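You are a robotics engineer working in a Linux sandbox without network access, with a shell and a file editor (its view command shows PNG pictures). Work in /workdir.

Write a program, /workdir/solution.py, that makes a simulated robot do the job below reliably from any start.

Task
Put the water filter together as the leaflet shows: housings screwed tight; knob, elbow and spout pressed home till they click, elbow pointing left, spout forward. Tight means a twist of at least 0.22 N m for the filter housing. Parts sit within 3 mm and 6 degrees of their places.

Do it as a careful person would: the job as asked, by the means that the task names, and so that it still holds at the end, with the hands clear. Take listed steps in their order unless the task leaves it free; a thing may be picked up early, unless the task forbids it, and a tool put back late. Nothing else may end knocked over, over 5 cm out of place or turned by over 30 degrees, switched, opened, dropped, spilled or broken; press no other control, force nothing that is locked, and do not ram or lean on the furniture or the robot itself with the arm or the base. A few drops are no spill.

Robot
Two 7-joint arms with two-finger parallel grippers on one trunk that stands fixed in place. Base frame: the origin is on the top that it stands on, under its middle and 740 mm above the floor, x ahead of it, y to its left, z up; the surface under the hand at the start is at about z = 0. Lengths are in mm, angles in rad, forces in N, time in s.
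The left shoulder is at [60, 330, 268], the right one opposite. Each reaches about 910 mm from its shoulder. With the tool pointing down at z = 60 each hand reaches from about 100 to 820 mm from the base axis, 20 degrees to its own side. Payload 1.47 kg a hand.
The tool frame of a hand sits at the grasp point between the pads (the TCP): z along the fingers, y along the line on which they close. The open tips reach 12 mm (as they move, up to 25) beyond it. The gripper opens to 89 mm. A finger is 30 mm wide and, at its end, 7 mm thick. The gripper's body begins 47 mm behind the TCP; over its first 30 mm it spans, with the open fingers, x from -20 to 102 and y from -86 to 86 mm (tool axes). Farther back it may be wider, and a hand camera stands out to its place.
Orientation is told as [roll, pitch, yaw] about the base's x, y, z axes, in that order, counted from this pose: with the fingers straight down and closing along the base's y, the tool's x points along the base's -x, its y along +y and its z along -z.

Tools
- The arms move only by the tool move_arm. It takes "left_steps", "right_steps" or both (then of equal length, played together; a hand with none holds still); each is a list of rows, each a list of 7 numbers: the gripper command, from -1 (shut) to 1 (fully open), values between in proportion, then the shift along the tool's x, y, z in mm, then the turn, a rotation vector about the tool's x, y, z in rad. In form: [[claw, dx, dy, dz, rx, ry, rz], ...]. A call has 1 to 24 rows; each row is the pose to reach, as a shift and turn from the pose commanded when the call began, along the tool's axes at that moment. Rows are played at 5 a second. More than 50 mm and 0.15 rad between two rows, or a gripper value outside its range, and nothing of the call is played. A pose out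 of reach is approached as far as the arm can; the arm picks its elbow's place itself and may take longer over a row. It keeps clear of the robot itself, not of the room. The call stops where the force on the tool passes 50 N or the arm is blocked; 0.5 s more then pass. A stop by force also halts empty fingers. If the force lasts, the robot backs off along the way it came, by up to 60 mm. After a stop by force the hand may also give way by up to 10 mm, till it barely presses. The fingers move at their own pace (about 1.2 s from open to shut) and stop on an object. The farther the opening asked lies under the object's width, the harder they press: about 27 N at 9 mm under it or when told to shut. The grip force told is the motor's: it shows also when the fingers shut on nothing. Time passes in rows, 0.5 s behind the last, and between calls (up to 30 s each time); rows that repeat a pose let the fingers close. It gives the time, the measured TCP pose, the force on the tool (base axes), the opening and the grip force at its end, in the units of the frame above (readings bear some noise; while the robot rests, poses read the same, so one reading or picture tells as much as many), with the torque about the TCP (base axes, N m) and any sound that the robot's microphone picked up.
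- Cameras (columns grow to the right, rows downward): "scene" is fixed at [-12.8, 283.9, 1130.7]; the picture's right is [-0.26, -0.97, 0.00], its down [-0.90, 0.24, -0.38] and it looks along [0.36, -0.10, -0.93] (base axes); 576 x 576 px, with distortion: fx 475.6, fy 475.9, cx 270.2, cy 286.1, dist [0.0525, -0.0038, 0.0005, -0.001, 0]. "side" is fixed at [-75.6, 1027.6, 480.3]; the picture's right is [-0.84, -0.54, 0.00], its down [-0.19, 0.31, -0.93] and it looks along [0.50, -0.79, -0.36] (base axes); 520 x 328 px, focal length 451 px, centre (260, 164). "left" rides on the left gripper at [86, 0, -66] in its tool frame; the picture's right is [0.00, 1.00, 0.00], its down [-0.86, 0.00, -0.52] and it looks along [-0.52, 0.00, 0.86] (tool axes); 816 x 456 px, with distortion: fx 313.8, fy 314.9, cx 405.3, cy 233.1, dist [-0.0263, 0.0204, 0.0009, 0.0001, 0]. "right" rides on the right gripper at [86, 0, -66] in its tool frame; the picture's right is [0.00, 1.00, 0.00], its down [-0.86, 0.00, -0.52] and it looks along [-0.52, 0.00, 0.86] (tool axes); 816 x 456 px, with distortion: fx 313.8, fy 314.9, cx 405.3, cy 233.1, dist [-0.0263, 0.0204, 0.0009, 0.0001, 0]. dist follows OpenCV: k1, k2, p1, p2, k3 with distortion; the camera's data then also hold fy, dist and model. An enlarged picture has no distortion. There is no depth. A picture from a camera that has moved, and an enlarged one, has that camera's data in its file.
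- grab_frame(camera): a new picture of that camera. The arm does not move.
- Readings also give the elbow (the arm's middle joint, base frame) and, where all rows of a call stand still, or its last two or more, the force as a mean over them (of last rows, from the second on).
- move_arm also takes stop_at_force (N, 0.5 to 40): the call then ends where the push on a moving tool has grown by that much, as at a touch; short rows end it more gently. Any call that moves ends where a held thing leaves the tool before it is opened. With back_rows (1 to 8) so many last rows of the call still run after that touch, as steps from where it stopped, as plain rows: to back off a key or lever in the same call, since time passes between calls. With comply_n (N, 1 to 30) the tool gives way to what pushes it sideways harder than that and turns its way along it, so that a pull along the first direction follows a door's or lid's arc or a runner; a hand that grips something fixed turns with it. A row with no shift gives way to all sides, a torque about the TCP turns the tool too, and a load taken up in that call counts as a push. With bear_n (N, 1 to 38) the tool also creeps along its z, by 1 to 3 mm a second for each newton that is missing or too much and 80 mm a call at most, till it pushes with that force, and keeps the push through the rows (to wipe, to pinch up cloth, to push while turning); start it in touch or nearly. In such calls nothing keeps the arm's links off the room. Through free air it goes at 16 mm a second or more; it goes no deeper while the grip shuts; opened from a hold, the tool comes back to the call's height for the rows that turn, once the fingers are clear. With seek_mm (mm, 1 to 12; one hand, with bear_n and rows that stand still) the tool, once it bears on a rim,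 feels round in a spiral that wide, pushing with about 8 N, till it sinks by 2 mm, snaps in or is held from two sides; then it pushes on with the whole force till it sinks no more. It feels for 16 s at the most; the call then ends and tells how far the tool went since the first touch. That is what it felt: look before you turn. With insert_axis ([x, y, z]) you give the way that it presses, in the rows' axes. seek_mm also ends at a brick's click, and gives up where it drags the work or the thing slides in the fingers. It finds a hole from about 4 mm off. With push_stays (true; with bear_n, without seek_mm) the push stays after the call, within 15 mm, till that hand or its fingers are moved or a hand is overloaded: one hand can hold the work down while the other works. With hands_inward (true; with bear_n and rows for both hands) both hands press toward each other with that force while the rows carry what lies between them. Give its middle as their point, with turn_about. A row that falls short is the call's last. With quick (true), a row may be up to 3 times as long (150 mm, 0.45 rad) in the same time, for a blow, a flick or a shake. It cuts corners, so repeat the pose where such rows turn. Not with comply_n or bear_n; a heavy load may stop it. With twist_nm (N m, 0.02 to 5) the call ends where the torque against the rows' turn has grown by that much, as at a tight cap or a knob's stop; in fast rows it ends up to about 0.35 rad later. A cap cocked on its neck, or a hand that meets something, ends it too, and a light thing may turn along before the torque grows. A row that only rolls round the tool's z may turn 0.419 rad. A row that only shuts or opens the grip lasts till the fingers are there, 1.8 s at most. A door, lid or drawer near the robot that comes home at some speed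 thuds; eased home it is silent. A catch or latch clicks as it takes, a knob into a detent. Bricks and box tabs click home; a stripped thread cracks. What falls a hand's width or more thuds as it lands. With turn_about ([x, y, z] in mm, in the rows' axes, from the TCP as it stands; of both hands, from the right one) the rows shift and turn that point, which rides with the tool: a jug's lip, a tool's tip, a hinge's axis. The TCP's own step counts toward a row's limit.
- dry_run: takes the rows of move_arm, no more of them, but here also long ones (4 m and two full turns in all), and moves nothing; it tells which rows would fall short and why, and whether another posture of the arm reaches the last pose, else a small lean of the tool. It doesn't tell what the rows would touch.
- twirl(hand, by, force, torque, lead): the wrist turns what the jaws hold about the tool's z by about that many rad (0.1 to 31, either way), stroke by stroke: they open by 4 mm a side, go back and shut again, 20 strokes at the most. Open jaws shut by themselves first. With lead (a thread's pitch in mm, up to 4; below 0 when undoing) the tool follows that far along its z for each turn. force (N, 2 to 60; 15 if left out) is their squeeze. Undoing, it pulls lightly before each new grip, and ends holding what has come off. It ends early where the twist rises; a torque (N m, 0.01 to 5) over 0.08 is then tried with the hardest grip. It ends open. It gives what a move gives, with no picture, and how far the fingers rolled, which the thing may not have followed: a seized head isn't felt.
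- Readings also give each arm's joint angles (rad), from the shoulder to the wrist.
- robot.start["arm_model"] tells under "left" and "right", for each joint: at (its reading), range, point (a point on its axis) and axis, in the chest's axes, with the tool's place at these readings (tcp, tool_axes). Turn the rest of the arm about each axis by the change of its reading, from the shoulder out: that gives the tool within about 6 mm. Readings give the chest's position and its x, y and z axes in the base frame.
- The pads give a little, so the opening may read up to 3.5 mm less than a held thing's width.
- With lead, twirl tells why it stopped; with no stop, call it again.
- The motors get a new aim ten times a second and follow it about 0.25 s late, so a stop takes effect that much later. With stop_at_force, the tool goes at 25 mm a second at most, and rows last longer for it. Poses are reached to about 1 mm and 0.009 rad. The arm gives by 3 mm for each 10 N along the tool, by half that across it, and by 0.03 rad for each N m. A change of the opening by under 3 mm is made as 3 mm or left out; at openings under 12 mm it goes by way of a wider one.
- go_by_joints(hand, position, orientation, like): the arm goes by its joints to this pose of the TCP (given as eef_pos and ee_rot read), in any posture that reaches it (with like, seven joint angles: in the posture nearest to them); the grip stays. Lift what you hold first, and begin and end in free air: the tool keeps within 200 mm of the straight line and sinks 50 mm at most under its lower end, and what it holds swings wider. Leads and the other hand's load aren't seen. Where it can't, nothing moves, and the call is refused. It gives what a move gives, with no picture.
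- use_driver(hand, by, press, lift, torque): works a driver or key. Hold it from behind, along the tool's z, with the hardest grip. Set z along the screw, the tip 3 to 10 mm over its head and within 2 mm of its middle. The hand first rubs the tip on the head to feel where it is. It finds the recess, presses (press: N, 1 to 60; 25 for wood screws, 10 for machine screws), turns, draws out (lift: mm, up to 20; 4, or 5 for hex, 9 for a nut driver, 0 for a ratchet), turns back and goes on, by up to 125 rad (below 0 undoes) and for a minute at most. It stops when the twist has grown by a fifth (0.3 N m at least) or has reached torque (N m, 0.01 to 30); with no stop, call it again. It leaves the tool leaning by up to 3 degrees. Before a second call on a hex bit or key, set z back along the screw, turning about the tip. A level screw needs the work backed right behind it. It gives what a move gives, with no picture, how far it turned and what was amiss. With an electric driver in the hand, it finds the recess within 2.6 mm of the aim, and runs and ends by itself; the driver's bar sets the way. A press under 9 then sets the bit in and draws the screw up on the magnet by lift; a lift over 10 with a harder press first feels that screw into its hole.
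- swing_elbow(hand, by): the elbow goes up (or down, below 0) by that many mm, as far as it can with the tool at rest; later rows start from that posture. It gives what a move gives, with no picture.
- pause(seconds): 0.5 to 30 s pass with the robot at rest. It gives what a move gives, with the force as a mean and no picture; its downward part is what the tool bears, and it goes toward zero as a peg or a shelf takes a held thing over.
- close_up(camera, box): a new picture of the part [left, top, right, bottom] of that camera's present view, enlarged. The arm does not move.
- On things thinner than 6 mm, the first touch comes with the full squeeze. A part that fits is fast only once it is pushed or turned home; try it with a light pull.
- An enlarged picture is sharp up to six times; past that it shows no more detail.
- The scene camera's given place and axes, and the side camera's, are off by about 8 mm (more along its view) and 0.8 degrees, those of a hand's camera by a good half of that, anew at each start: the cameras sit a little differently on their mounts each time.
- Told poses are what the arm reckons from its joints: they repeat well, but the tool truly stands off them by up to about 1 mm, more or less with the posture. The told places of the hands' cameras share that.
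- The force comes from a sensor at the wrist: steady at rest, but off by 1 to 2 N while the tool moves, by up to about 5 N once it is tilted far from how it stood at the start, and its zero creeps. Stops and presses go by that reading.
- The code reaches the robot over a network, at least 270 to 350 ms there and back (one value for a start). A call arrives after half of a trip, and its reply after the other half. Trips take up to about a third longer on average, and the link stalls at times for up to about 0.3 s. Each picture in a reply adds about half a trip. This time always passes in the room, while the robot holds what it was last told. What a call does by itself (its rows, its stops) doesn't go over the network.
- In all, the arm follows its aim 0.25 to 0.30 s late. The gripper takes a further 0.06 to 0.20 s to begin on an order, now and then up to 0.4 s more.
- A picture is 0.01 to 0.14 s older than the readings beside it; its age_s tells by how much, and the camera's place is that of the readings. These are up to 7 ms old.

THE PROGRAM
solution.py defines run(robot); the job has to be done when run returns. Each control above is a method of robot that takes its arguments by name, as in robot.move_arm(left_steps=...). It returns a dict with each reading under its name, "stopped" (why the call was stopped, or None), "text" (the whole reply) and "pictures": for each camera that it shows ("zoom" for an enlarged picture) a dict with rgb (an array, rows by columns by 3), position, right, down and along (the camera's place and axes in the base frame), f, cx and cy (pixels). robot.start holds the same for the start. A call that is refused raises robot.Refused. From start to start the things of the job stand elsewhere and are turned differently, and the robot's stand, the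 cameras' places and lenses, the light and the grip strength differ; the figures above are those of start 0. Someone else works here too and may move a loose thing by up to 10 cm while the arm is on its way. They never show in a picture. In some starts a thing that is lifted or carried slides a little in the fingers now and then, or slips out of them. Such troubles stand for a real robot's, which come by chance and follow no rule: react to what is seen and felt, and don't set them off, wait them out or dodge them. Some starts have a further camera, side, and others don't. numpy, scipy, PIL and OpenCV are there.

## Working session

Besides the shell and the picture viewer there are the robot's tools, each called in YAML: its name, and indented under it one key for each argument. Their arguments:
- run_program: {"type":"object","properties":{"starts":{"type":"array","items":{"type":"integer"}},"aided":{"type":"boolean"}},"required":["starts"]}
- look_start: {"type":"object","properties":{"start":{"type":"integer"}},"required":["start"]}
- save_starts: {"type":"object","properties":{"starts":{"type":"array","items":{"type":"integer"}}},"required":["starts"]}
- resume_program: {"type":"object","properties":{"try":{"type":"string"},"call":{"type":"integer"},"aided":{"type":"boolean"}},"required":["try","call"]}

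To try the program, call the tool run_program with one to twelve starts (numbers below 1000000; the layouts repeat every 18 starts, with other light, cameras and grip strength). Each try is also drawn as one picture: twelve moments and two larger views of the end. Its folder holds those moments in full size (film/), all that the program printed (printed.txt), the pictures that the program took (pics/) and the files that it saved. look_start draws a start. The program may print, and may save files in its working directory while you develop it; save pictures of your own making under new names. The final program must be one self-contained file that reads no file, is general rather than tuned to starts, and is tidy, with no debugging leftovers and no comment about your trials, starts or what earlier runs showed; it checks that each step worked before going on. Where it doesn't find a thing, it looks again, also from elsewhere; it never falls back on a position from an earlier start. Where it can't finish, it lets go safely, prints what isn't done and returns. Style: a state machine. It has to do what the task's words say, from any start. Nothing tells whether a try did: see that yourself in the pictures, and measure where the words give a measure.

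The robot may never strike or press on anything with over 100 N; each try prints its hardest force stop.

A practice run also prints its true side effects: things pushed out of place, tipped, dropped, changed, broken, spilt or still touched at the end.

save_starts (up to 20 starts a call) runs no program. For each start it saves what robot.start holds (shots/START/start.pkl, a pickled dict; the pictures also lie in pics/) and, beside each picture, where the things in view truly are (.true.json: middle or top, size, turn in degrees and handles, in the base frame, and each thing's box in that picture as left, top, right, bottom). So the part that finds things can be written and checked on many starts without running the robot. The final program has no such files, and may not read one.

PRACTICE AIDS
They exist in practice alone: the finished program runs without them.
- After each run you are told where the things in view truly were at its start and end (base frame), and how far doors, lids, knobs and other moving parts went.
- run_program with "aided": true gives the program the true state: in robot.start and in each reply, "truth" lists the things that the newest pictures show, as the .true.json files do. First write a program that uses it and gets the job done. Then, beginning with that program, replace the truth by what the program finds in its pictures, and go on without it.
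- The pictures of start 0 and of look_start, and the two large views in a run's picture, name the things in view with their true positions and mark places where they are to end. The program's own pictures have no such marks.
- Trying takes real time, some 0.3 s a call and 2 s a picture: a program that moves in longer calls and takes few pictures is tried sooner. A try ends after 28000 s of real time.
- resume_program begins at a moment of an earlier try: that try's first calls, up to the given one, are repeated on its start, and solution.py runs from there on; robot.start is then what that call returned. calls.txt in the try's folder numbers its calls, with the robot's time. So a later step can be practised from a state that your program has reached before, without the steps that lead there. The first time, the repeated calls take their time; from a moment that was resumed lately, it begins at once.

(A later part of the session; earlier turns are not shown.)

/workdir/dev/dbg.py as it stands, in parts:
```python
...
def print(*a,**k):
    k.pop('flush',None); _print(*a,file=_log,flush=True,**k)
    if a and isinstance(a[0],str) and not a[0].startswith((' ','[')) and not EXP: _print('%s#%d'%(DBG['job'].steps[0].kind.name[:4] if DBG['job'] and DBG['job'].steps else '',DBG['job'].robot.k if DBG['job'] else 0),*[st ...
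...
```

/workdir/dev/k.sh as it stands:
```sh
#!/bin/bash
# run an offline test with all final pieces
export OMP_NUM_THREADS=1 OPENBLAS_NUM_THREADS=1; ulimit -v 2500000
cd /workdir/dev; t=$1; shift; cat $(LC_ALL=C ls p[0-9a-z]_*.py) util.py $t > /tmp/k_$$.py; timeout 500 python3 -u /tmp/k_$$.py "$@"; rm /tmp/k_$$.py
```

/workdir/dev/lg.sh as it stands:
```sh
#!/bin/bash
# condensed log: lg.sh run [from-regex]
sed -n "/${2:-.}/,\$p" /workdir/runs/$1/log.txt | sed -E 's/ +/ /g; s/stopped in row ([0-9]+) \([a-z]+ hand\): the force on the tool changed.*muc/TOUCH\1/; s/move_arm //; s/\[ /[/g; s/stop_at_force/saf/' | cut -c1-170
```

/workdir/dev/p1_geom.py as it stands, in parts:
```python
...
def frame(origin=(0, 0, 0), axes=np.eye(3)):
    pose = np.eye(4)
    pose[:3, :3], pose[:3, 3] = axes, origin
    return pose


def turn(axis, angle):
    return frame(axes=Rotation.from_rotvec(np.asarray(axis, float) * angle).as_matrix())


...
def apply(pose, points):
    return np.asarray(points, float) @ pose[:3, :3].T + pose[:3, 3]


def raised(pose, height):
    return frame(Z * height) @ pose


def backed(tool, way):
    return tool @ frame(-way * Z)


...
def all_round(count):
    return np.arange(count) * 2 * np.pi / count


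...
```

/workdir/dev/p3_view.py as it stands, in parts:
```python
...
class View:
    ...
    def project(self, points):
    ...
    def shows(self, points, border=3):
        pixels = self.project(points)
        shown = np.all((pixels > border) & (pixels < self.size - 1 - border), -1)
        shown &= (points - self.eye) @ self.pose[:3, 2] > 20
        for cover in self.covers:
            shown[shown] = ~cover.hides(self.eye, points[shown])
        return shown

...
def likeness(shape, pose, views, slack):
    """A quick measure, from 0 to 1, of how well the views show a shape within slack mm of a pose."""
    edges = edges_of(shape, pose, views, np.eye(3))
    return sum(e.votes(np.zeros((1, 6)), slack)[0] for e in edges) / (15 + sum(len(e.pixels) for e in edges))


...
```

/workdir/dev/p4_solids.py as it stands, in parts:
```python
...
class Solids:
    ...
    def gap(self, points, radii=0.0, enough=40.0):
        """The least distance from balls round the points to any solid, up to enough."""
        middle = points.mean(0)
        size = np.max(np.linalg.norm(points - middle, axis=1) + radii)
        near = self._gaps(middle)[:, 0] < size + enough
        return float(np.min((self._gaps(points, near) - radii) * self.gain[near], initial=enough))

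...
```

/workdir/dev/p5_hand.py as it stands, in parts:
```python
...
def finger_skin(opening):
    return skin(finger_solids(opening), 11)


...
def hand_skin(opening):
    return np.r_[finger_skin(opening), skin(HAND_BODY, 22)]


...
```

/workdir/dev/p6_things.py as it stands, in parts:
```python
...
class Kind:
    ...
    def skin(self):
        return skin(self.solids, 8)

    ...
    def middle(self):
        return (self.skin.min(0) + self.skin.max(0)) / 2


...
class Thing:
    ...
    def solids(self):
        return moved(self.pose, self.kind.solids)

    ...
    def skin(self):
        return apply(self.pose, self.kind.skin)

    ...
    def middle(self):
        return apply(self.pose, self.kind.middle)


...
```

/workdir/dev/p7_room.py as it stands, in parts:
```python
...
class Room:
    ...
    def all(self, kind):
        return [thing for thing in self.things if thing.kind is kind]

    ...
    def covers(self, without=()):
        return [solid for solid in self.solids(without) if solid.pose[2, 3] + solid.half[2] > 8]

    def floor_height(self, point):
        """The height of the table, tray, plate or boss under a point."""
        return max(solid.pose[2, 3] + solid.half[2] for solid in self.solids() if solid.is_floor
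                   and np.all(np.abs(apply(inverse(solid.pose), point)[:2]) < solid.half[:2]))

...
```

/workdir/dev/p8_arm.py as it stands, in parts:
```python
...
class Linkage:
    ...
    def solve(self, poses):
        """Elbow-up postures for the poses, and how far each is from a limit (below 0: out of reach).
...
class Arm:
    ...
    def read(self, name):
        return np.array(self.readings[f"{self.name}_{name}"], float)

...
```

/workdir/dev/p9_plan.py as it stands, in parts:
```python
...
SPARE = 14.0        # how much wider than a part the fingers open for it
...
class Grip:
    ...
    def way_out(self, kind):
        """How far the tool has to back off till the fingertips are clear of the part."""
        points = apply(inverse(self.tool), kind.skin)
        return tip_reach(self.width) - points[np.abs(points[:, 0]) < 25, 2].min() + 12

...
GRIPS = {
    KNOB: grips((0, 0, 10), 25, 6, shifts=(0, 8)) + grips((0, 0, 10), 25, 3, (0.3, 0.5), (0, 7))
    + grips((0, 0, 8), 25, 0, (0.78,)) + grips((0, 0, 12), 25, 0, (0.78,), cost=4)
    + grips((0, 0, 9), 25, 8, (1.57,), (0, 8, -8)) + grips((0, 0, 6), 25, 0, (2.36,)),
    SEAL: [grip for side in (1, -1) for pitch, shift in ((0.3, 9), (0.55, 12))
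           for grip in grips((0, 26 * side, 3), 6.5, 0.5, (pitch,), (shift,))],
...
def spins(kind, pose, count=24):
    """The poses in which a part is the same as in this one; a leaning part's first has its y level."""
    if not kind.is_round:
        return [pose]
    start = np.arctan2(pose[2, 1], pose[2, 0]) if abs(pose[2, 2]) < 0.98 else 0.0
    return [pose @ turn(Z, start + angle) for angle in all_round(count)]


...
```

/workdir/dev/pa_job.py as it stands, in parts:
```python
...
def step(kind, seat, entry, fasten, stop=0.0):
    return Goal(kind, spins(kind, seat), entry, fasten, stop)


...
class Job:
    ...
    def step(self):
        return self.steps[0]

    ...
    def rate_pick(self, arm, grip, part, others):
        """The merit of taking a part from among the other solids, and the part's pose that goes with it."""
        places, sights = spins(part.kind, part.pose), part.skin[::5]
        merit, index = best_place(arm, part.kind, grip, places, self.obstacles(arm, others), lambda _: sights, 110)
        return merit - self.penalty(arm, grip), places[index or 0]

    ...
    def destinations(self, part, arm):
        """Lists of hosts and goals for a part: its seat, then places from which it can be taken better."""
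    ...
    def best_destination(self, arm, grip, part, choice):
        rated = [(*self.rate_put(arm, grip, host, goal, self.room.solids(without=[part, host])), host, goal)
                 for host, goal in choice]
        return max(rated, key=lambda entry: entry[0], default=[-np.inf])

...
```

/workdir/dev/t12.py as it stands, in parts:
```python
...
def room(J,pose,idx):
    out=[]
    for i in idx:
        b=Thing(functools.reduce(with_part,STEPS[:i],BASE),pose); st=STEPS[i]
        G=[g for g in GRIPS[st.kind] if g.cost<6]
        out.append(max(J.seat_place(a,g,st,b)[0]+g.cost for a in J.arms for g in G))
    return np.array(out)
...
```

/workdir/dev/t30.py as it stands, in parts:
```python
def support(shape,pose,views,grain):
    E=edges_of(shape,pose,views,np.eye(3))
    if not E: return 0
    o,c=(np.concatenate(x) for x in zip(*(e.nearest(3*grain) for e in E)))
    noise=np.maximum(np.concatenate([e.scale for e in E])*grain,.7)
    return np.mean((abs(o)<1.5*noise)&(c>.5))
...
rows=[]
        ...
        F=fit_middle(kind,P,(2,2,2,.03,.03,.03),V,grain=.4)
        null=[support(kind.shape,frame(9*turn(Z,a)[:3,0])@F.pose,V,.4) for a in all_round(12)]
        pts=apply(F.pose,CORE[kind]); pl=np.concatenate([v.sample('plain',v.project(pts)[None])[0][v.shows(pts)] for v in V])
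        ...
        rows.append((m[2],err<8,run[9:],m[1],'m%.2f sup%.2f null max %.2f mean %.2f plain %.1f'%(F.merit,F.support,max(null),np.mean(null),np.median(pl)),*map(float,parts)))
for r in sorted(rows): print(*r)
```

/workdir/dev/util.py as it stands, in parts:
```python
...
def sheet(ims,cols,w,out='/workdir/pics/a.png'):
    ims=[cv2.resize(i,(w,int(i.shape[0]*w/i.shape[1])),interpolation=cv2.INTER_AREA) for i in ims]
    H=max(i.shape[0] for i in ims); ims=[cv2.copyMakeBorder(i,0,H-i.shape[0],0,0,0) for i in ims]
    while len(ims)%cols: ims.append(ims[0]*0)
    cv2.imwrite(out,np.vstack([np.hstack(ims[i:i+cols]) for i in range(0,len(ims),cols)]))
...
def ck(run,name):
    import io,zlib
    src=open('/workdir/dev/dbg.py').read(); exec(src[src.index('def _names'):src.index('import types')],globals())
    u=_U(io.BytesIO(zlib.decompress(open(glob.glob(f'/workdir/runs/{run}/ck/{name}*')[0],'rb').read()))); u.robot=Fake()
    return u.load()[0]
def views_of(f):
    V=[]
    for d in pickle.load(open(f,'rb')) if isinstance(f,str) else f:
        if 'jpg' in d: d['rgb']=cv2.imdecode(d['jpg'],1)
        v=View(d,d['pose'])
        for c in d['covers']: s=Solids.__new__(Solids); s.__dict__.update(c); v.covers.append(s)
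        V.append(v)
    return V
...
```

```bash
cd /workdir/dev; python3 - <<'EOF'
import re,glob,collections
import numpy as np
for f in sorted(glob.glob('/workdir/runs/02[34]*/log.txt')):
    out=[];st=None;prev=None
    for l in open(f):
        if l.startswith('['):
            w=l.split(); prev=st; st=(w[3],w[5] if len(w)>5 else ''); first=True
        m=re.search(r'measure_hold m(\S+) n\d+ moved \[(.*?)\] \[(.*?)\]',l)
        if m and st[0]=='ALIGN' and first:
            first=False; v=np.array(m[2].split(),float); a=np.array(m[3].split(),float)
            out.append('%s(%.0f,%.0f|%.0f°%s)'%(st[1][:2],np.hypot(*v[:2]),v[2],np.linalg.norm(a),'' if float(m[1])>.4 else '?'))
        if 'not in the fingers' in l: out.append('LOST-%s-%s'%(st[1][:4],st[0]))
    print(f.split('/')[-2][2:],' '.join(out))
EOF
```

```text
3_start0 LOST-knob-GRIP kn(1,-0|1°?) se(1,-1|2°) se(2,-3|1°) se(0,-1|1°) se(0,-0|1°) ca(1,-10|4°?) mi(1,-0|0°) ho(1,1|0°) ho(0,2|1°) ho(1,-1|3°?) el(0,1|0°) sp(1,-3|6°)
3_start5 kn(0,1|0°?) se(0,-1|1°) se(2,-2|1°) se(3,-2|3°) se(0,-0|0°?) ca(1,-1|2°?) mi(0,0|0°) ho(1,1|0°) ho(0,1|1°) ho(0,0|1°?)
4_start19 kn(1,-3|1°) se(2,1|1°) se(2,-0|1°) LOST-seal-GRIP se(2,-3|1°?) se(1,-1|1°) ca(0,-1|0°) mi(0,0|1°) ho(3,2|4°) ho(2,2|4°) ho(0,1|0°?) ho(1,1|1°?) el(1,0|1°) el(0,-0|1°) sp(0,-1|1°)
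4_start20 kn(1,0|0°?) se(2,0|0°) se(2,1|1°) se(2,-0|1°) se(0,0|0°) ca(0,-0|0°) mi(0,0|0°) ho(1,-2|1°) ho(1,-0|0°) ho(0,2|0°?) ho(0,-0|1°?) ho(0,0|1°) ho(0,-0|0°) ho(1,2|3°?) ho(1,1|1°) ho(1,-0|1°) ho(0,0|1°) ho(1,-0|1°) ho(0,-2|1°?) ho(0,0|0°)
4_start21 kn(1,-1|0°?) se(2,0|0°) se(1,1|1°) se(1,-0|2°) se(0,-0|0°) ca(0,0|0°) mi(0,0|1°) ho(0,0|0°) ho(0,1|0°?) ho(0,0|0°) ho(0,0|0°) ho(1,-0|0°) ho(0,0|0°) ho(1,0|0°) ho(0,0|1°) ho(1,1|4°) ho(2,-1|1°) ho(0,0|0°) ho(0,0|1°?) ho(0,0|2°?) ho(1,0|2°?) ho(0,-0|0°) ho(0,-1|0°) ho(1,-1|0°) ho(0,-1|0°) ho(0,-1|0°) ho(0,-1|0°) ho(0,-2|0°)
4_start22 kn(1,-0|1°) se(1,0|1°) se(3,-0|1°) se(2,0|1°) se(0,-0|1°) ca(0,-0|0°) mi(1,-0|1°) ho(0,2|1°) ho(1,1|0°)
4_start24 kn(1,-0|0°?) se(3,1|1°) se(2,1|2°) se(2,1|1°) se(0,-0|0°) ca(0,-0|1°) mi(0,-0|0°) ho(0,0|1°?) ho(5,1|1°) ho(1,1|3°) ho(1,-2|4°) ho(0,1|1°?) ho(0,0|0°) ho(1,0|0°) ho(0,0|0°) ho(0,0|0°) ho(0,-0|1°) ho(2,2|2°) ho(0,0|1°) ho(1,-0|1°) ho(1,-0|0°?) ho(2,-4|1°?) ho(1,-0|2°?)
4_start25 kn(0,-1|0°?) se(2,1|1°) se(5,-0|1°) se(3,-1|2°) se(0,0|1°) ca(0,-0|0°) mi(0,0|0°) ho(0,0|1°) ho(1,2|0°) ho(0,-0|0°?) ho(0,0|1°?) ho(0,0|0°?) ho(1,0|0°) ho(0,0|1°) ho(1,0|0°) ho(0,0|1°) ho(1,0|0°) ho(0,0|0°) ho(1,1|0°?) ho(1,-0|0°?)
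4_start28 kn(0,-1|0°?) se(4,1|1°) se(1,1|1°) se(2,0|1°) se(0,-0|0°) ca(0,-0|0°) mi(0,1|0°) ho(3,1|2°) ho(2,2|4°) ho(1,0|0°?) ho(6,2|4°?) el(1,1|3°) el(1,0|0°?) sp(0,-2|1°)
4_start29 kn(0,0|0°?) se(2,-0|0°) se(2,0|0°) se(4,-2|2°) se(1,0|1°) ca(0,-0|1°) mi(1,0|0°) ho(1,1|0°) ho(0,0|1°) ho(1,-0|0°) el(0,2|0°) sp(0,-0|2°) sp(0,0|2°)
4_start30 kn(1,1|1°?) se(2,0|2°) se(1,1|0°) se(2,-0|0°) se(0,-0|1°) ca(1,0|1°) mi(0,0|1°) ho(1,2|1°) ho(0,0|0°) ho(0,-0|1°) ho(4,-2|1°) ho(0,-0|0°) ho(0,-1|1°) ho(1,-1|9°) ho(0,0|1°) ho(1,1|0°?) ho(2,1|1°) ho(1,-0|1°) ho(0,1|1°) ho(0,0|1°?) ho(0,0|1°?)
4_start31 kn(0,-1|0°?) se(4,2|2°) se(3,3|2°) se(3,0|1°) se(0,-0|0°) ca(0,0|0°) mi(1,1|1°) ho(1,-1|0°?) ho(2,-2|2°) ho(0,-2|2°) ho(1,-0|1°) ho(0,-1|2°)
4_start32 kn(0,-0|1°?) se(2,1|0°) se(1,1|0°) se(3,-0|1°) se(0,-0|0°) ca(0,0|1°) mi(1,0|1°) ho(0,0|2°?) ho(1,1|6°) ho(1,0|0°?) ho(2,4|4°?) ho(0,-1|2°?) ho(1,-2|1°?) ho(0,0|0°) ho(0,1|0°) ho(0,-1|1°) ho(1,-0|1°?)
4_start33 kn(1,-1|0°?) se(3,0|1°)
```

```bash
cd /workdir/runs; grep -n "not in the fingers\|left the tool\|leaves the tool\|has left" 02[0-7]*/log.txt | sed -E 's/ +/ /g' | cut -c1-200 | head -30
```

```text
022_start8/log.txt:36: #242 move_arm {} at [250.1 260.8 150.9] op 20.0 F[ 0.3 -0.3 -0.4] T[0.03, 0.04, -0.02] stopped in row 3 (left hand): the held thing left the tool; the comman 
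022_start8/log.txt:37:grip: stopped in row 3 (left hand): the held thing left the tool; the commanded pose is now the measured one
023_start0/log.txt:342:grip: the knob is not in the fingers
023_start0/log.txt:736: #1842 go_by_joints {} at [ 211.1 -659.8 393.7] op 0.0 F[ 2.3 -0.2 1. ] T[0.02, 0.28, 0.0] stopped (right hand): the held thing left the tool; the commanded pose ['thud, thud']
023_start0/log.txt:737:survey: stopped (right hand): the held thing left the tool; the commanded pose is now the measured one
024_start19/log.txt:102:grip: the seal is not in the fingers
024_start25/log.txt:82: #176 move_arm {} at [455. 400.8 95.4] op 0.0 F[-0.2 0.5 0.4] T[-0.09, -0.03, 0.0] stopped in row 2 (left hand): the held thing left the tool; the comman 
024_start25/log.txt:83:grip: stopped in row 2 (left hand): the held thing left the tool; the commanded pose is now the measured one
024_start32/log.txt:115: #230 go_by_joints {} at [391.4 289.9 137.4] op 0.0 F[ 0.1 -0.5 0.5] T[0.04, -0.01, -0.01] stopped (left hand): the held thing left the tool; the commanded pose 
024_start32/log.txt:116:carry: stopped (left hand): the held thing left the tool; the commanded pose is now the measured one
024_start32/log.txt:299: #575 go_by_joints {} at [296.9 536.7 340.9] op 14.7 F[-1.2 -0.4 0.7] T[0.01, -0.17, -0.05] stopped (left hand): the held thing left the tool; the commanded pose ['thud']
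024_start32/log.txt:300:survey: stopped (left hand): the held thing left the tool; the commanded pose is now the measured one
024_start33/log.txt:65: #131 go_by_joints {} at [435.6 62.5 167. ] op 0.0 F[0.3 0.1 0. ] T[-0.02, 0.04, -0.01] stopped (right hand): the held thing left the tool; the commanded pose ['thud']
024_start33/log.txt:66:carry: stopped (right hand): the held thing left the tool; the commanded pose is now the measured one
027_start178/log.txt:129: #221 go_by_joints {} at [523.5 -5.7 160.1] op 0.0 F[ 0.6 1.8 -0.7] T[-0.24, 0.07, 0.01] stopped (left hand): the held thing left the tool; the commanded pose 
027_start178/log.txt:130:carry: stopped (left hand): the held thing left the tool; the commanded pose is now the measured one
```

```bash
cd /workdir/dev; ./lg.sh 024_start33 "held thing left" | grep -v "found [hcmsekblt][oaielpnr][urnbodasa][^l]" | head -40; echo; ./lg.sh 024_start25 "held thing left" | head -24 | grep -E "seal|^\["; ./lg.sh 024_start32 "held thing left" | head -30 | grep -E "seal"
```

```text
 #131 go_by_joints {} at [435.6 62.5 167. ] op 0.0 F[0.3 0.1 0. ] T[-0.02, 0.04, -0.01] stopped (right hand): the held thing left the tool; the commanded pose ['thud']
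carry: stopped (right hand): the held thing left the tool; the commanded pose is now the measured one
[131 t253 cpu46] RECOVER right seal
[134 t257 cpu46] SURVEY right seal
 survey 2 3 views
 found seal [250.8 102.2 14.7] [-0. -0.6 -0. ] True T [250. 102. 15.]
 found seal [350. 93.9 14.7] [0.1 0.3 0. ] True T [350. 94. 15.]
 found seal [250.8 102.2 14.7] [-0. -0.6 -0. ] True T [250. 102. 15.]
[148 t287 cpu48] MAKE_ROOM left seal
[148 t287 cpu48] INSPECT left seal
[148 t287 cpu48] CHOOSE left seal
 chose right seal [350. 93.9 14.7] [-0. 0.3 -30. ] grip cost 5.699999999999999 rise 19.0
[150 t297 cpu50] APPROACH right seal
 fit 20 find_again m0.69 n73 moved [-1. -0.1 -1.1] [0.1 -0.2 -0. ] -> [349. 93.9 16.2] [0.1 0.2 -30. ]
 fit 21 find_again m0.64 n63 moved [0.6 -0.1 -1. ] [-0. 0.6 0. ] -> [349.6 93.8 15.1] [-0.2 0.6 -30. ]
[159 t310 cpu50] GRIP right seal
 #161 {'saf': 6} at [338.2 70.9 41.3] op 20.0 F[0.1 0.2 0.3] T[-0.02, 0.02, -0.01] 
[164 t318 cpu50] CARRY right seal
 to base [602.1 -292.6 31.1] [-0.2 0.1 -103.1]
[166 t321 cpu51] ALIGN right seal
 fit 22 find_again m0.81 n411 moved [-0.1 1. -0.5] [0.3 0.1 -0. ] -> [516.6 -302.8 -0.5] [-0.3 0. -163.1]
 fit 23 measure_hold m0.65 n58 moved [0.5 2.6 0.3] [-1. -0.5 0. ] -> [576.9 -283.8 119.8] [0.6 -0.8 -103. ]
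 fit 24 find_again m0.78 n359 moved [0.2 -0.4 -0.1] [0.2 0.1 -0.1] -> [516.8 -303.2 -0.1] [-0.2 0. -163.2]
 fit 25 measure_hold m0.66 n59 moved [0. 0.2 0. ] [0.2 -0.1 -0. ] -> [577.3 -286. 76.2] [-0.2 0.6 -103.2]
[176 t332 cpu51] DROP right seal
 #177 {'saf': 4} at [576.2 -290.6 74.8] op 5.2 F[0. 0.1 0. ] T[-0.02, 0.01, 0.01] 
 #182 {'saf': 14} at [601.8 -296.5 67. ] op 52.0 F[0.2 0.2 0.4] T[-0.02, 0.03, -0.01] 
[182 t344 cpu51] RELEASE right seal
[184 t347 cpu51] VERIFY right seal
 fit 26 find_again m0.78 n54 moved [-0.5 -0.7 1.2] [-0.9 0.3 0. ] -> [601.8 -292.8 35.5] [-0.2 -0.8 -103.2]
[186 t348 cpu51] INSPECT right seal
[186 t348 cpu51] CHOOSE right seal
choose: there is no room to take the seal
[186 t348 cpu52] RECOVER right seal
[187 t350 cpu52] SURVEY right seal
 survey 3 3 views
[200 t377 cpu52] MAKE_ROOM left seal
[200 t377 cpu52] INSPECT left seal
[200 t377 cpu52] CHOOSE left seal
choose: there is no room to take the seal

[176 t315 cpu51] RECOVER left seal
[179 t318 cpu51] SURVEY left seal
 found seal [268.6 423. 15.2] [-0.2 -0.2 -0. ] True T [268. 423. 15.]
 found seal [460.9 421.4 15.5] [-0.1 0. -0. ] True T [461. 422. 15.]
[191 t346 cpu52] MAKE_ROOM left seal
[191 t346 cpu52] INSPECT left seal
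[191 t346 cpu52] CHOOSE left seal
 chose left seal [460.9 421.4 15.5] [0. -0.1 -105. ] grip cost 5.699999999999999 rise 19.0
[191 t346 cpu55] APPROACH left seal
[198 t359 cpu55] GRIP left seal
[203 t366 cpu55] CARRY left seal
[205 t371 cpu55] ALIGN left seal
[230 t398 cpu75] RECOVER left seal
[233 t402 cpu75] SURVEY left seal
 found seal [392.5 313.3 7.1] [-0. -0.1 0. ] True T [392. 313. 7.]
[245 t429 cpu77] MAKE_ROOM left seal
[245 t429 cpu77] INSPECT left seal
[245 t429 cpu77] CHOOSE left seal
 chose left seal [392.5 313.3 7.1] [0. -0.1 -45. ] grip cost 5.699999999999999 rise 19.0
[245 t429 cpu78] APPROACH left seal
[252 t440 cpu78] GRIP left seal
[257 t448 cpu78] CARRY left seal
[261 t459 cpu79] ALIGN left seal
[271 t469 cpu79] DROP left seal
[277 t481 cpu79] RELEASE left seal
```

```bash
cd /workdir/dev; cat > t31.py <<'EOF'
ims=[]
def crop(v,p,half=60):
    px=v.project(np.array([p],float))[0]; 
    if not v.shows(np.array([p],float),10)[0]: return None
    M=np.float32([[3,0,180-3*px[0]],[0,3,180-3*px[1]]])
    return cv2.warpAffine(np.ascontiguousarray(v.rgb[:,:,::-1]),M,(360,360),flags=cv2.INTER_CUBIC)
for run,n,p in (('027_start56',3,(538,-163,27)),('027_start61',2,(384,296,33)),('027_start61',6,(512,250,12))):
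    for k in (n,n+1,n+2):
        V=views_of(f'/workdir/runs/{run}/survey{k}.pkl'); C=[c for v in V if (c:=crop(v,p)) is not None]
        print(run,k,len(V),len(C))
        if len(C)>=3: ims+=(C+[C[0]*0])[:4]; break
sheet(ims,4,360)
EOF
./k.sh t31.py; ./lg.sh 027_start56 "DROP 0.6" | grep -E "survey|seal" | head -12;  ./lg.sh 027_start61 "DROP 0.3" | grep -E "survey|seal" | head -14
```

```text
027_start56 3 3 1
027_start56 4 15 6
027_start61 2 3 3
027_start61 6 15 6
[125 t237 cpu47] RECOVER right seal
[128 t241 cpu47] SURVEY right seal
 survey 3 3 views
 found seal [348.8 98. 14.9] [-0.6 -0. -0. ] True T [348. 99. 15.] y-2.0 t0 d[0.8 -0.9 2.4]
 found seal [249.3 100.4 14.8] [0. -0.1 0. ] True T [248. 102. 15.] y-2.0 t0 d[1.3 -1.6 2.3]
 survey 4 15 views
 found seal [349.1 98.7 13.2] [-0.7 0.2 -0. ] True T [348. 99. 15.] y-2.0 t0 d[1.1 -0.3 0.7]
 found seal [249.2 101.2 12.9] [-0.4 -0.6 -0. ] True T [248. 102. 15.] y-2.0 t0 d[1.2 -0.8 0.4]
 survey 5 25 views
 found seal [249.1 102.1 12.3] [-0.6 -0.6 -0. ] True T [248. 102. 15.] y-2.0 t0 d[1.1 0.1 -0.2]
 found seal [349.3 99.4 12.4] [-0.6 0.2 -0. ] True T [348. 99. 15.] y-2.0 t0 d[1.3 0.4 -0.1]
[215 t394 cpu75] MAKE_ROOM right seal
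[90 t166 cpu38] RECOVER left seal
[93 t170 cpu38] SURVEY left seal
 survey 2 3 views
 found seal [268. 423.7 14. ] [-0.1 -0.3 0. ] True T [268. 423. 15.] y0.0 t0 d[-0. 0.7 1.5]
 found seal [467.2 424.2 9.5] [-0. 0.2 0. ] True T [468. 424. 15.] y0.0 t0 d[-0.7 0.2 -3. ]
 survey 3 15 views
 found seal [469. 425.6 9.6] [0. 0.4 -0. ] True T [468. 424. 15.] y0.0 t0 d[1. 1.6 -2.9]
 found seal [267.9 425.2 11.4] [0.3 -0.5 0. ] True T [268. 423. 15.] y0.0 t0 d[-0.1 2.2 -1.1]
 survey 4 25 views
 found seal [469.2 424.9 11.9] [-0.2 0.2 0. ] True T [468. 424. 15.] y0.0 t0 d[1.2 0.9 -0.6]
 found seal [268.1 424.7 11. ] [0.3 -0.8 0. ] True T [268. 423. 15.] y0.0 t0 d[0. 1.7 -1.5]
[180 t332 cpu77] MAKE_ROOM left seal
[180 t332 cpu77] INSPECT left seal
[180 t332 cpu77] CHOOSE left seal
```

View /workdir/pics/a.png

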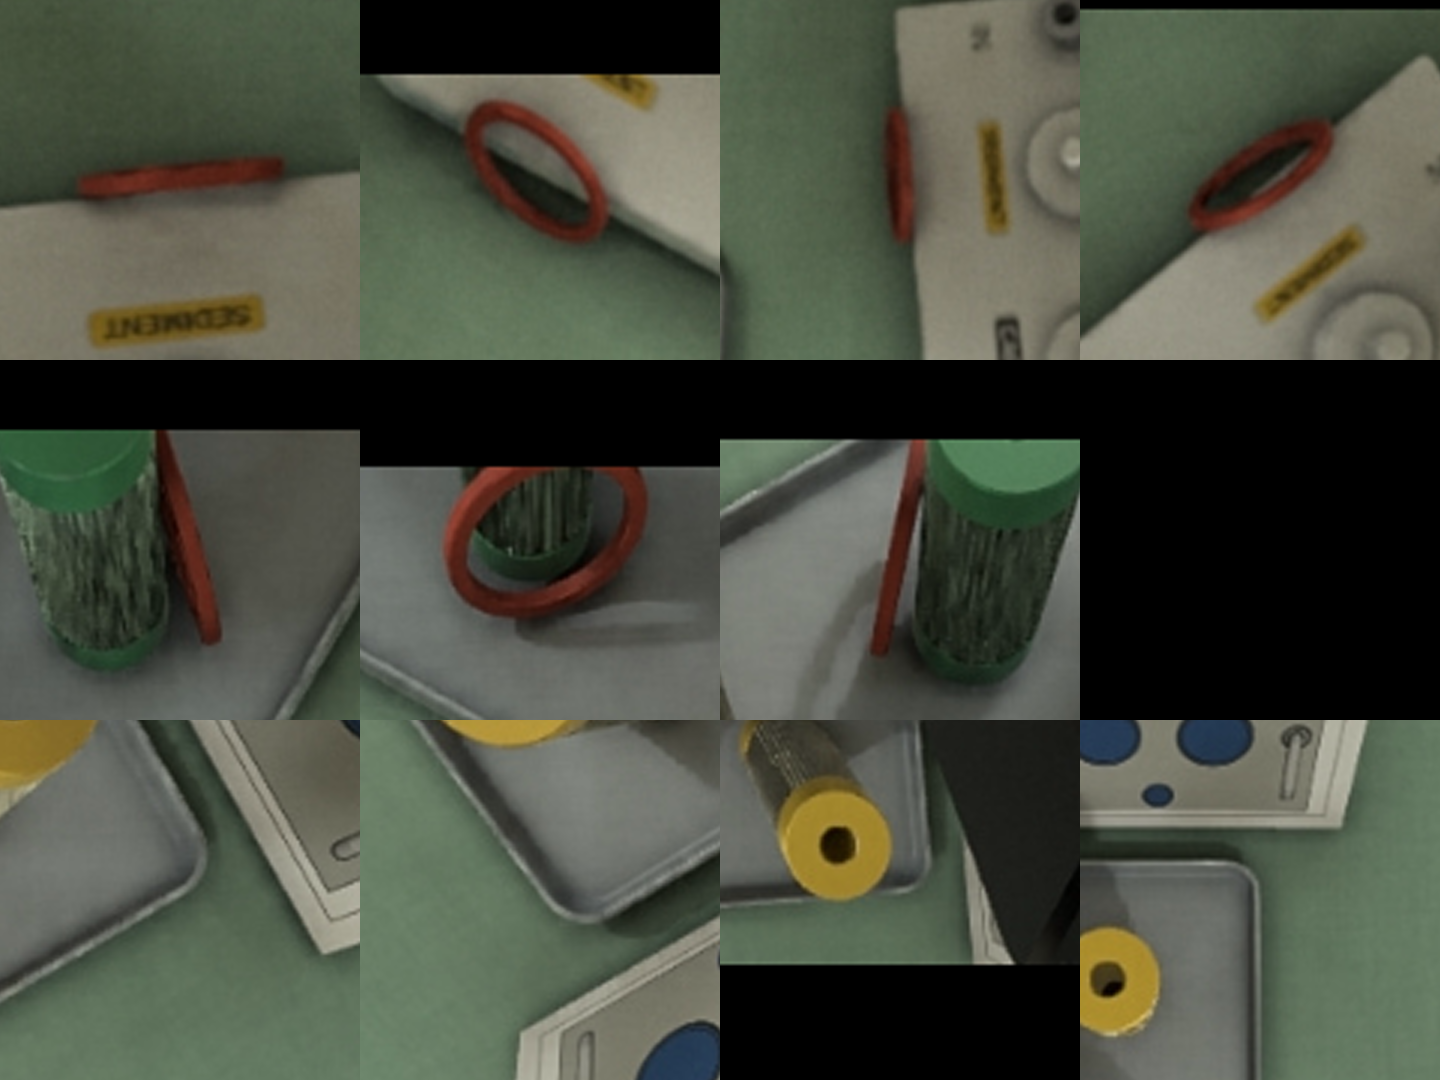

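```bash
cd /workdir/dev; for s in 108 56 77 83 159 134 40 61; do echo "== $s $(grep -B1 "no room to take" ../runs/027_start$s/log.txt | grep '^\[' | sed -E 's/\[([0-9]+) .*CHOOSE \w+ (\w+).*/\1:\2/' | tr '\n' ' ')"; done; cat > t32.py <<'EOF'
def diag(run,n):
    job=ck(run,'%s_CHOOSE'%n); kind=job.step.kind
    for part in job.room.all(kind):
        others=job.room.solids(without=[part])
        print(run,n,kind.name,part.middle.round(),'z-axis',part.pose[:3,2],'low %.1f'%(part.skin[:,2].min()-job.room.floor_height(part.middle)),'gap %.0f'%Solids(job.room.covers(without=[part])).gap(part.skin))
        job.failures.clear()
        picks=[(*job.rate_pick(arm,g,part,others),arm,g) for arm in job.arms for g in GRIPS[kind]]
        picks=sorted([p for p in picks if p[0]>-np.inf],key=lambda p:-p[0])
        print('  picks',[(p[2].name[0],GRIPS[kind].index(p[3]),round(p[0])) for p in picks])
        for m,pose,arm,g in picks[:3]:
            print('   ',arm.name,GRIPS[kind].index(g),[(len(ch),round(max(-99,job.best_destination(arm,g,part,ch)[0]))) for ch in job.destinations(part,arm)])
for a in sys.argv[1:]: diag('027_start'+a.split(':')[0],a.split(':')[1])
EOF
```

```text
== 108 115:elbow 142:elbow 169:elbow 196:elbow 224:elbow 319:elbow 346:elbow 370:elbow 395:elbow 420:elbow 
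== 56 447:elbow 470:elbow 
== 77 108:spout 127:spout 146:spout 165:spout 184:spout 203:spout 247:spout 267:spout 287:spout 307:spout 331:spout 
== 83 194:spout 232:spout 255:spout 277:spout 297:spout 319:spout 342:spout 415:spout 436:spout 
== 159 294:housing 325:housing 364:housing 437:housing 
== 134 
== 40 203:knob 229:knob 255:knob 281:knob 307:knob 385:knob 411:knob 
== 61 487:elbow 510:elbow 
```

```bash
cd /workdir/dev; time ./k.sh t32.py 108:346 108:370 56:447 77:108 83:194 159:294 159:325 159:364 40:203 61:487; ./lg.sh 027_start40 "181 t" | sed -n 1,5p;  ./lg.sh 027_start40 | grep -B12 -A3 "falls short" | head -50
```

```text
027_start108 346 elbow [ 320. -229.   15.] z-axis [ 0.18 -0.98 -0.03] low 2.8 gap 1
  picks []
027_start108 370 elbow [ 320. -228.   15.] z-axis [ 0.17 -0.98 -0.07] low 1.9 gap 1
  picks []
027_start56 447 elbow [ 104. -564.   14.] z-axis [ 0.99  0.15 -0.03] low 2.4 gap -11
  picks []
027_start77 108 spout [ 465. -695.   13.] z-axis [ 0.45 -0.89  0.01] low 0.0 gap -2
  picks []
027_start83 194 spout [ 141. -760.    3.] z-axis [ 1.   -0.    0.01] low -10.8 gap 27
  picks []
027_start159 294 housing [ 510. -366.   60.] z-axis [-0.97 -0.24  0.01] low -1.2 gap -21
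  picks []
027_start159 294 housing [ 528. -407.   28.] z-axis [-0.97 -0.25  0.  ] low -0.1 gap -2
  picks []
027_start159 294 housing [ 715. -594.   28.] z-axis [0.16 0.99 0.  ] low 0.7 gap -17
  picks []
027_start159 325 housing [ 715. -593.   28.] z-axis [0.16 0.99 0.  ] low 0.4 gap -17
  picks []
027_start159 325 housing [ 510. -366.   60.] z-axis [-0.97 -0.24  0.  ] low -1.1 gap -27
  picks []
027_start159 325 housing [ 528. -407.   28.] z-axis [-0.97 -0.25 -0.  ] low 0.5 gap -2
  picks []
027_start159 364 housing [ 510. -367.   60.] z-axis [-0.97 -0.23 -0.  ] low -1.2 gap -17
  picks []
027_start159 364 housing [ 528. -407.   28.] z-axis [-0.97 -0.25 -0.  ] low -0.0 gap -2
  picks []
027_start159 364 housing [ 715. -594.   28.] z-axis [ 0.16  0.99 -0.  ] low 0.7 gap -18
  picks []
027_start40 203 knob [ 213. -432.   14.] z-axis [-0.01 -0.    1.  ] low 1.1 gap 14
  picks []
027_start61 487 elbow [ 356. -108.    9.] z-axis [-0.48  0.87  0.12] low 0.3 gap 40
  picks []
[335 t639 cpu82] APPROACH left knob
 fit 44 find_again m0.39 n18 moved [-0. 0.1 0. ] [-0. -0. -0.] -> [212.4 -432. 13.5] [-0.2 -1.1 45. ]
 true [213. -432. 13.] y-166.0 t0 d[-0.6 0. 0.5]
 fit 45 find_again m0.36 n17 moved [0.3 0.1 -0.1] [0. 0. 0.] -> [212.7 -431.9 13.5] [-0.1 -1.1 45. ]
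 true [213. -432. 13.] y-166.0 t0 d[-0.3 0.1 0.5]
[345 t657 cpu83] GRIP left knob
 #347 {'saf': 6} at [214.7 -429.3 36.8] op 38.5 F[1.1 -0.8 0. ] T[0.1, 0.14, -0.09] 
[350 t665 cpu83] CARRY left knob
DROP 0.6 [210. -427. 158.]
 #355 {} at [212.4 -424.2 191.8] op 36.8 F[0.5 -0.4 0.2] T[0.05, 0.06, -0.04] ['thud']
carry: dropped
[356 t675 cpu85] RECOVER left knob
recover: the left arm falls short
[358 t679 cpu85] RECOVER left knob
[359 t680 cpu85] SURVEY left knob
 survey 7 3 views
real	0m2.479s
user	0m2.394s
sys	0m0.074s
```

```bash
cd /workdir/dev; cat > t33.py <<'EOF'
def why(job,part):
    kind=part.kind; owner=[('fix',s) for s in job.room.fixtures]+[(t.kind.name,s) for t in job.room.things if t is not part for s in t.solids]
    def worst(pts):
        return min(((round(Solids([s]).gap(pts),1),n) for n,s in owner))
    print(kind.name,part.middle.round(),[(t.kind.name,t.middle.round().tolist()) for t in job.room.things if t is not part and np.linalg.norm(t.middle-part.middle)<130])
    for i,g in enumerate(GRIPS[kind]):
        best=None
        for P in spins(kind,part.pose):
            T=P@g.tool
            if T[2,2]>-.05 or abs(T[2,1]-g.tool[2,1])>.35: continue
            f=worst(apply(T,np.r_[finger_skin(g.width+SPARE),finger_skin(g.width)])); h=worst(apply(T,hand_skin(g.width+SPARE)))
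            L=[a.linkage.solve([T,backed(T,g.way_out(kind)),raised(T,110)])[1].min() for a in job.arms]
            sc=min(h[0]/10,max(L))
            if best is None or sc>best[0]: best=(sc,i,'down %.2f'%-T[2,2],f,h,np.round(L,2))
        if best: print('  ',*best[1:])
for a in sys.argv[1:]:
    job=ck('027_start'+a.split(':')[0],a.split(':')[1]+'_CHOOSE')
    for part in job.room.all(job.step.kind): why(job,part)
EOF
./k.sh t33.py 108:346 77:108 159:294 40:203 61:487 | sed 's/np.float64//g'
```

```text
elbow [ 320. -229.   15.] [('tray', [353.0, -243.0, 5.0]), ('holder', [351.0, -280.0, 12.0]), ('housing', [265.0, -288.0, 35.0]), ('housing', [352.0, -186.0, 57.0])]
   11 down 0.68 (-20.0, 'housing') (-20.0, 'housing') [-1.    0.25]
   12 down 0.68 (-20.0, 'housing') (-20.0, 'housing') [-1.    0.43]
   15 down 1.00 (-16.5, 'housing') (-16.5, 'housing') [0.2 0.2]
   16 down 1.00 (-16.5, 'housing') (-16.5, 'housing') [1.28 0.2 ]
spout [ 465. -695.   13.] [('holder', [441.0, -626.0, 12.0])]
   9 down 0.71 (-0.2, 'holder') (0.1, 'holder') [-1.   0.2]
   12 down 1.00 (-2.4, 'holder') (-11.5, 'housing') [-1.    0.36]
   13 down 1.00 (-2.4, 'holder') (-2.4, 'holder') [-1.    1.07]
housing [ 510. -366.   60.] [('base', [517.0, -304.0, 32.0]), ('housing', [528.0, -407.0, 28.0])]
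   1 down 0.30 (-13.3, 'housing') (-172.1, 'fix') [-1.    0.19]
   2 down 0.30 (-13.3, 'housing') (-13.3, 'housing') [-1.    0.16]
   3 down 0.57 (-13.5, 'housing') (-37.6, 'base') [-1.    0.27]
   4 down 0.55 (-12.1, 'base') (-12.1, 'base') [-1.   0.2]
   5 down 0.70 (-9.6, 'base') (-6.5, 'base') [-1.    0.08]
   6 down 0.70 (-9.6, 'base') (-6.5, 'base') [-1.    0.08]
   7 down 0.82 (-3.9, 'housing') (-1.2, 'housing') [-1.   0.2]
   8 down 0.82 (-3.9, 'housing') (-1.2, 'housing') [-1.    0.22]
   9 down 0.90 (-2.1, 'housing') (0.8, 'housing') [-1.   0.2]
   10 down 0.90 (-2.1, 'housing') (0.8, 'housing') [-1.    0.38]
   11 down 0.99 (-6.1, 'base') (-4.7, 'housing') [-1.    0.32]
   12 down 0.99 (-6.1, 'base') (-4.7, 'housing') [-1.    0.64]
   13 down 1.00 (-10.1, 'base') (-6.4, 'housing') [-1.    0.24]
   14 down 1.00 (-10.1, 'base') (-6.4, 'housing') [-1.    0.86]
   15 down 0.91 (-39.5, 'base') (-16.6, 'base') [-1.   0.2]
   16 down 0.91 (-39.5, 'base') (-16.6, 'base') [-1.    1.42]
   17 down 0.65 (-19.2, 'housing') (-31.2, 'wall') [-1. -1.]
   18 down 0.65 (-19.2, 'housing') (-31.2, 'wall') [-1. -1.]
housing [ 528. -407.   28.] [('base', [517.0, -304.0, 32.0]), ('housing', [510.0, -366.0, 60.0])]
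   1 down 0.29 (-127.4, 'base') (-396.6, 'fix') [-1.    0.31]
   2 down 0.29 (-57.4, 'base') (-57.4, 'base') [-1.    0.25]
   3 down 0.57 (-95.3, 'base') (-156.2, 'fix') [-1.    0.39]
   4 down 0.55 (-59.8, 'base') (-59.8, 'base') [-1.    0.46]
   5 down 0.69 (-59.6, 'base') (-59.6, 'base') [-1.    0.53]
   6 down 0.69 (-59.6, 'base') (-59.6, 'base') [-1.    0.53]
   7 down 0.81 (-57.8, 'base') (-57.8, 'base') [-1.    0.61]
   8 down 0.81 (-57.8, 'base') (-57.8, 'base') [-1.    0.61]
   9 down 0.90 (-54.6, 'base') (-54.6, 'base') [-1.    0.72]
   10 down 0.90 (-54.6, 'base') (-54.6, 'base') [-1.    0.72]
   11 down 0.96 (-39.8, 'base') (-39.8, 'base') [-1.   0.7]
   12 down 0.96 (-39.8, 'base') (-39.8, 'base') [-1.    0.87]
   13 down 1.00 (-35.4, 'base') (-35.4, 'base') [-1.    0.33]
   14 down 1.00 (-35.4, 'base') (-35.4, 'base') [-1.    0.93]
   15 down 0.88 (-34.1, 'base') (-34.1, 'base') [-1.   0.4]
   16 down 0.88 (-34.1, 'base') (-34.1, 'base') [-1.    1.28]
   17 down 0.65 (-42.6, 'base') (-48.5, 'wall') [-1. -1.]
   18 down 0.65 (-42.6, 'base') (-48.5, 'wall') [-1. -1.]
housing [ 715. -594.   28.] []
   1 down 0.30 (-78.4, 'wall') (-394.1, 'fix') [-1. -1.]
   2 down 0.29 (-71.4, 'wall') (-71.4, 'wall') [-1.    0.57]
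   3 down 0.56 (-76.7, 'wall') (-152.7, 'fix') [-1.    0.84]
   4 down 0.55 (-62.4, 'wall') (-62.4, 'wall') [-1.    0.59]
   5 down 0.69 (-59.0, 'wall') (-59.0, 'wall') [-1.   1.1]
   6 down 0.69 (-59.0, 'wall') (-59.0, 'wall') [-1.    0.68]
   7 down 0.81 (-55.7, 'wall') (-55.7, 'wall') [-1.    1.17]
   8 down 0.81 (-55.7, 'wall') (-55.7, 'wall') [-1.    0.84]
   9 down 0.90 (-52.4, 'wall') (-52.4, 'wall') [-1.    1.21]
   10 down 0.90 (-52.4, 'wall') (-52.4, 'wall') [-1.   1.1]
   11 down 0.96 (-50.8, 'wall') (-50.8, 'wall') [-1.    1.23]
   12 down 0.96 (-50.8, 'wall') (-50.8, 'wall') [-1.    1.23]
   13 down 0.97 (-44.4, 'wall') (-44.4, 'wall') [-1.    1.17]
   14 down 0.97 (-44.4, 'wall') (-44.4, 'wall') [-1.    1.19]
   15 down 0.88 (-36.1, 'wall') (-36.1, 'wall') [-1.    0.74]
   16 down 0.88 (-36.1, 'wall') (-36.1, 'wall') [-1.  1.]
   17 down 0.65 (-37.1, 'wall') (-37.1, 'wall') [-1. -1.]
   18 down 0.65 (-37.1, 'wall') (-37.1, 'wall') [-1. -1.]
knob [ 213. -432.   14.] [('housing', [231.0, -377.0, 36.0]), ('holder', [342.0, -424.0, 12.0]), ('elbow', [340.0, -430.0, 25.0])]
   0 down 1.00 (-7.5, 'housing') (-7.5, 'housing') [-1. -1.]
   1 down 1.00 (-8.2, 'housing') (-8.2, 'housing') [-1. -1.]
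   2 down 1.00 (-7.0, 'housing') (-7.0, 'housing') [-1. -1.]
   3 down 0.96 (-0.4, 'housing') (-0.4, 'housing') [-1.    0.03]
   4 down 0.95 (-1.7, 'tray') (-1.7, 'tray') [-1.    0.06]
   5 down 0.96 (-3.2, 'housing') (-3.2, 'housing') [-1.    0.07]
   6 down 0.96 (-3.2, 'housing') (-3.2, 'housing') [-1.    0.07]
   7 down 0.87 (-1.1, 'tray') (-1.1, 'tray') [-1.    0.02]
   8 down 0.87 (-1.1, 'tray') (-1.1, 'tray') [-1.    0.02]
   9 down 0.87 (0.5, 'housing') (0.5, 'housing') [-1.   0.1]
   10 down 0.87 (0.5, 'housing') (0.5, 'housing') [-1.   0.1]
   11 down 0.70 (-15.3, 'tray') (-11.7, 'tray') [-1.    0.07]
   12 down 0.70 (-15.3, 'tray') (-11.7, 'tray') [-1.    0.07]
   13 down 0.70 (-0.2, 'tray') (-0.2, 'tray') [-1.    0.06]
   14 down 0.70 (-0.2, 'tray') (-0.2, 'tray') [-1.    0.06]
elbow [ 356. -108.    9.] []
   11 down 0.78 (-4.1, 'fix') (-1.9, 'base') [0.66 0.61]
   12 down 0.78 (-4.1, 'fix') (-1.9, 'base') [0.66 0.9 ]
   15 down 0.98 (-9.2, 'fix') (-3.9, 'fix') [1.26 0.67]
   16 down 0.98 (-9.2, 'fix') (-3.9, 'fix') [0.2  0.67]
```

```bash
cd /workdir/dev; python3 - <<'EOF'
s=open('t30.py').read()
a=s.index('        null=[support'); b=s.index('for r in sorted(rows)')
s=s[:a]+'''        out=[]
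        for sl in (.5,1.):
            here=likeness(kind.shape,F.pose,V,sl); null=[likeness(kind.shape,frame(9*turn(Z,a)[:3,0])@F.pose,V,sl) for a in all_round(12)]
            out.append(round(here-max(null),2))
        null=[support(kind.shape,frame(9*turn(Z,a)[:3,0])@F.pose,V,.4) for a in all_round(12)]
        rows.append((m[2],err<8 or '61' in run,*out,round(F.support-max(null),2)))
for k in ('elbow','spout'):
    for t in (True,False):
        R=np.array([r[2:] for r in rows if r[0]==k and r[1]==t]); print(k,t); print(np.sort(R,0).T)
'''
open('t30.py','w').write(s)
EOF
./k.sh t30.py; cat t17.py
```

```text
elbow True
[[0.14 0.2  0.23 0.23 0.29 0.3  0.34 0.35 0.36]
 [0.14 0.17 0.21 0.22 0.22 0.24 0.25 0.29 0.3 ]
 [0.2  0.21 0.22 0.26 0.34 0.37 0.42 0.43 0.49]]
elbow False
[[-0.    0.03  0.04  0.04  0.06  0.07  0.08]
 [-0.01  0.02  0.03  0.04  0.05  0.06  0.07]
 [ 0.01  0.05  0.05  0.08  0.09  0.09  0.1 ]]
spout True
[[0.07 0.08 0.09 0.1  0.11 0.14]
 [0.05 0.07 0.08 0.08 0.09 0.11]
 [0.14 0.14 0.17 0.19 0.22 0.23]]
spout False
[[-0.02 -0.02 -0.01 -0.01 -0.01 -0.   -0.    0.01  0.01  0.01  0.01  0.01  0.01  0.01  0.02  0.03  0.03  0.03  0.04  0.04  0.04  0.06  0.06  0.07  0.07  0.07  0.09]
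 [-0.02 -0.02 -0.02 -0.01 -0.01 -0.   -0.    0.   -0.   -0.    0.01  0.01  0.01  0.01  0.02  0.02  0.02  0.03  0.03  0.03  0.04  0.04  0.04  0.04  0.04  0.05  0.06]
 [-0.03 -0.   -0.    0.01  0.01  0.01  0.01  0.01  0.01  0.02  0.02  0.02  0.02  0.03  0.03  0.04  0.04  0.04  0.05  0.05  0.05  0.05  0.06  0.07  0.08  0.1   0.18]]
import resource
def newroom():
    return Room([post(70,0,330,60,y) for y in (330,-330)]+[post(60,z-60,z+60,x,y) for x,y,z in ((-13,284,1130),)])
for s in map(int,sys.argv[1:]):
    V=survey(s) if s in RUNS else None
    if not V: continue
    R=newroom(); t=time.process_time(); R.survey(V,[g.kind for g in STEPS],STEPS[0])
    T=truth(s); out=[]
    for th in R.things:
        c=[(np.linalg.norm(th.middle-q['centre'])) for q in T if q['name'].endswith(th.kind.name)]
        out.append('%s%s:%s'%(th.kind.name[:4],'' if th.is_sure else '?','%.0f'%min(c) if c else '-'))
    print(s,len(V),'t%.0f'%(time.process_time()-t),'rss',resource.getrusage(0).ru_maxrss//1000,' '.join(out))
```

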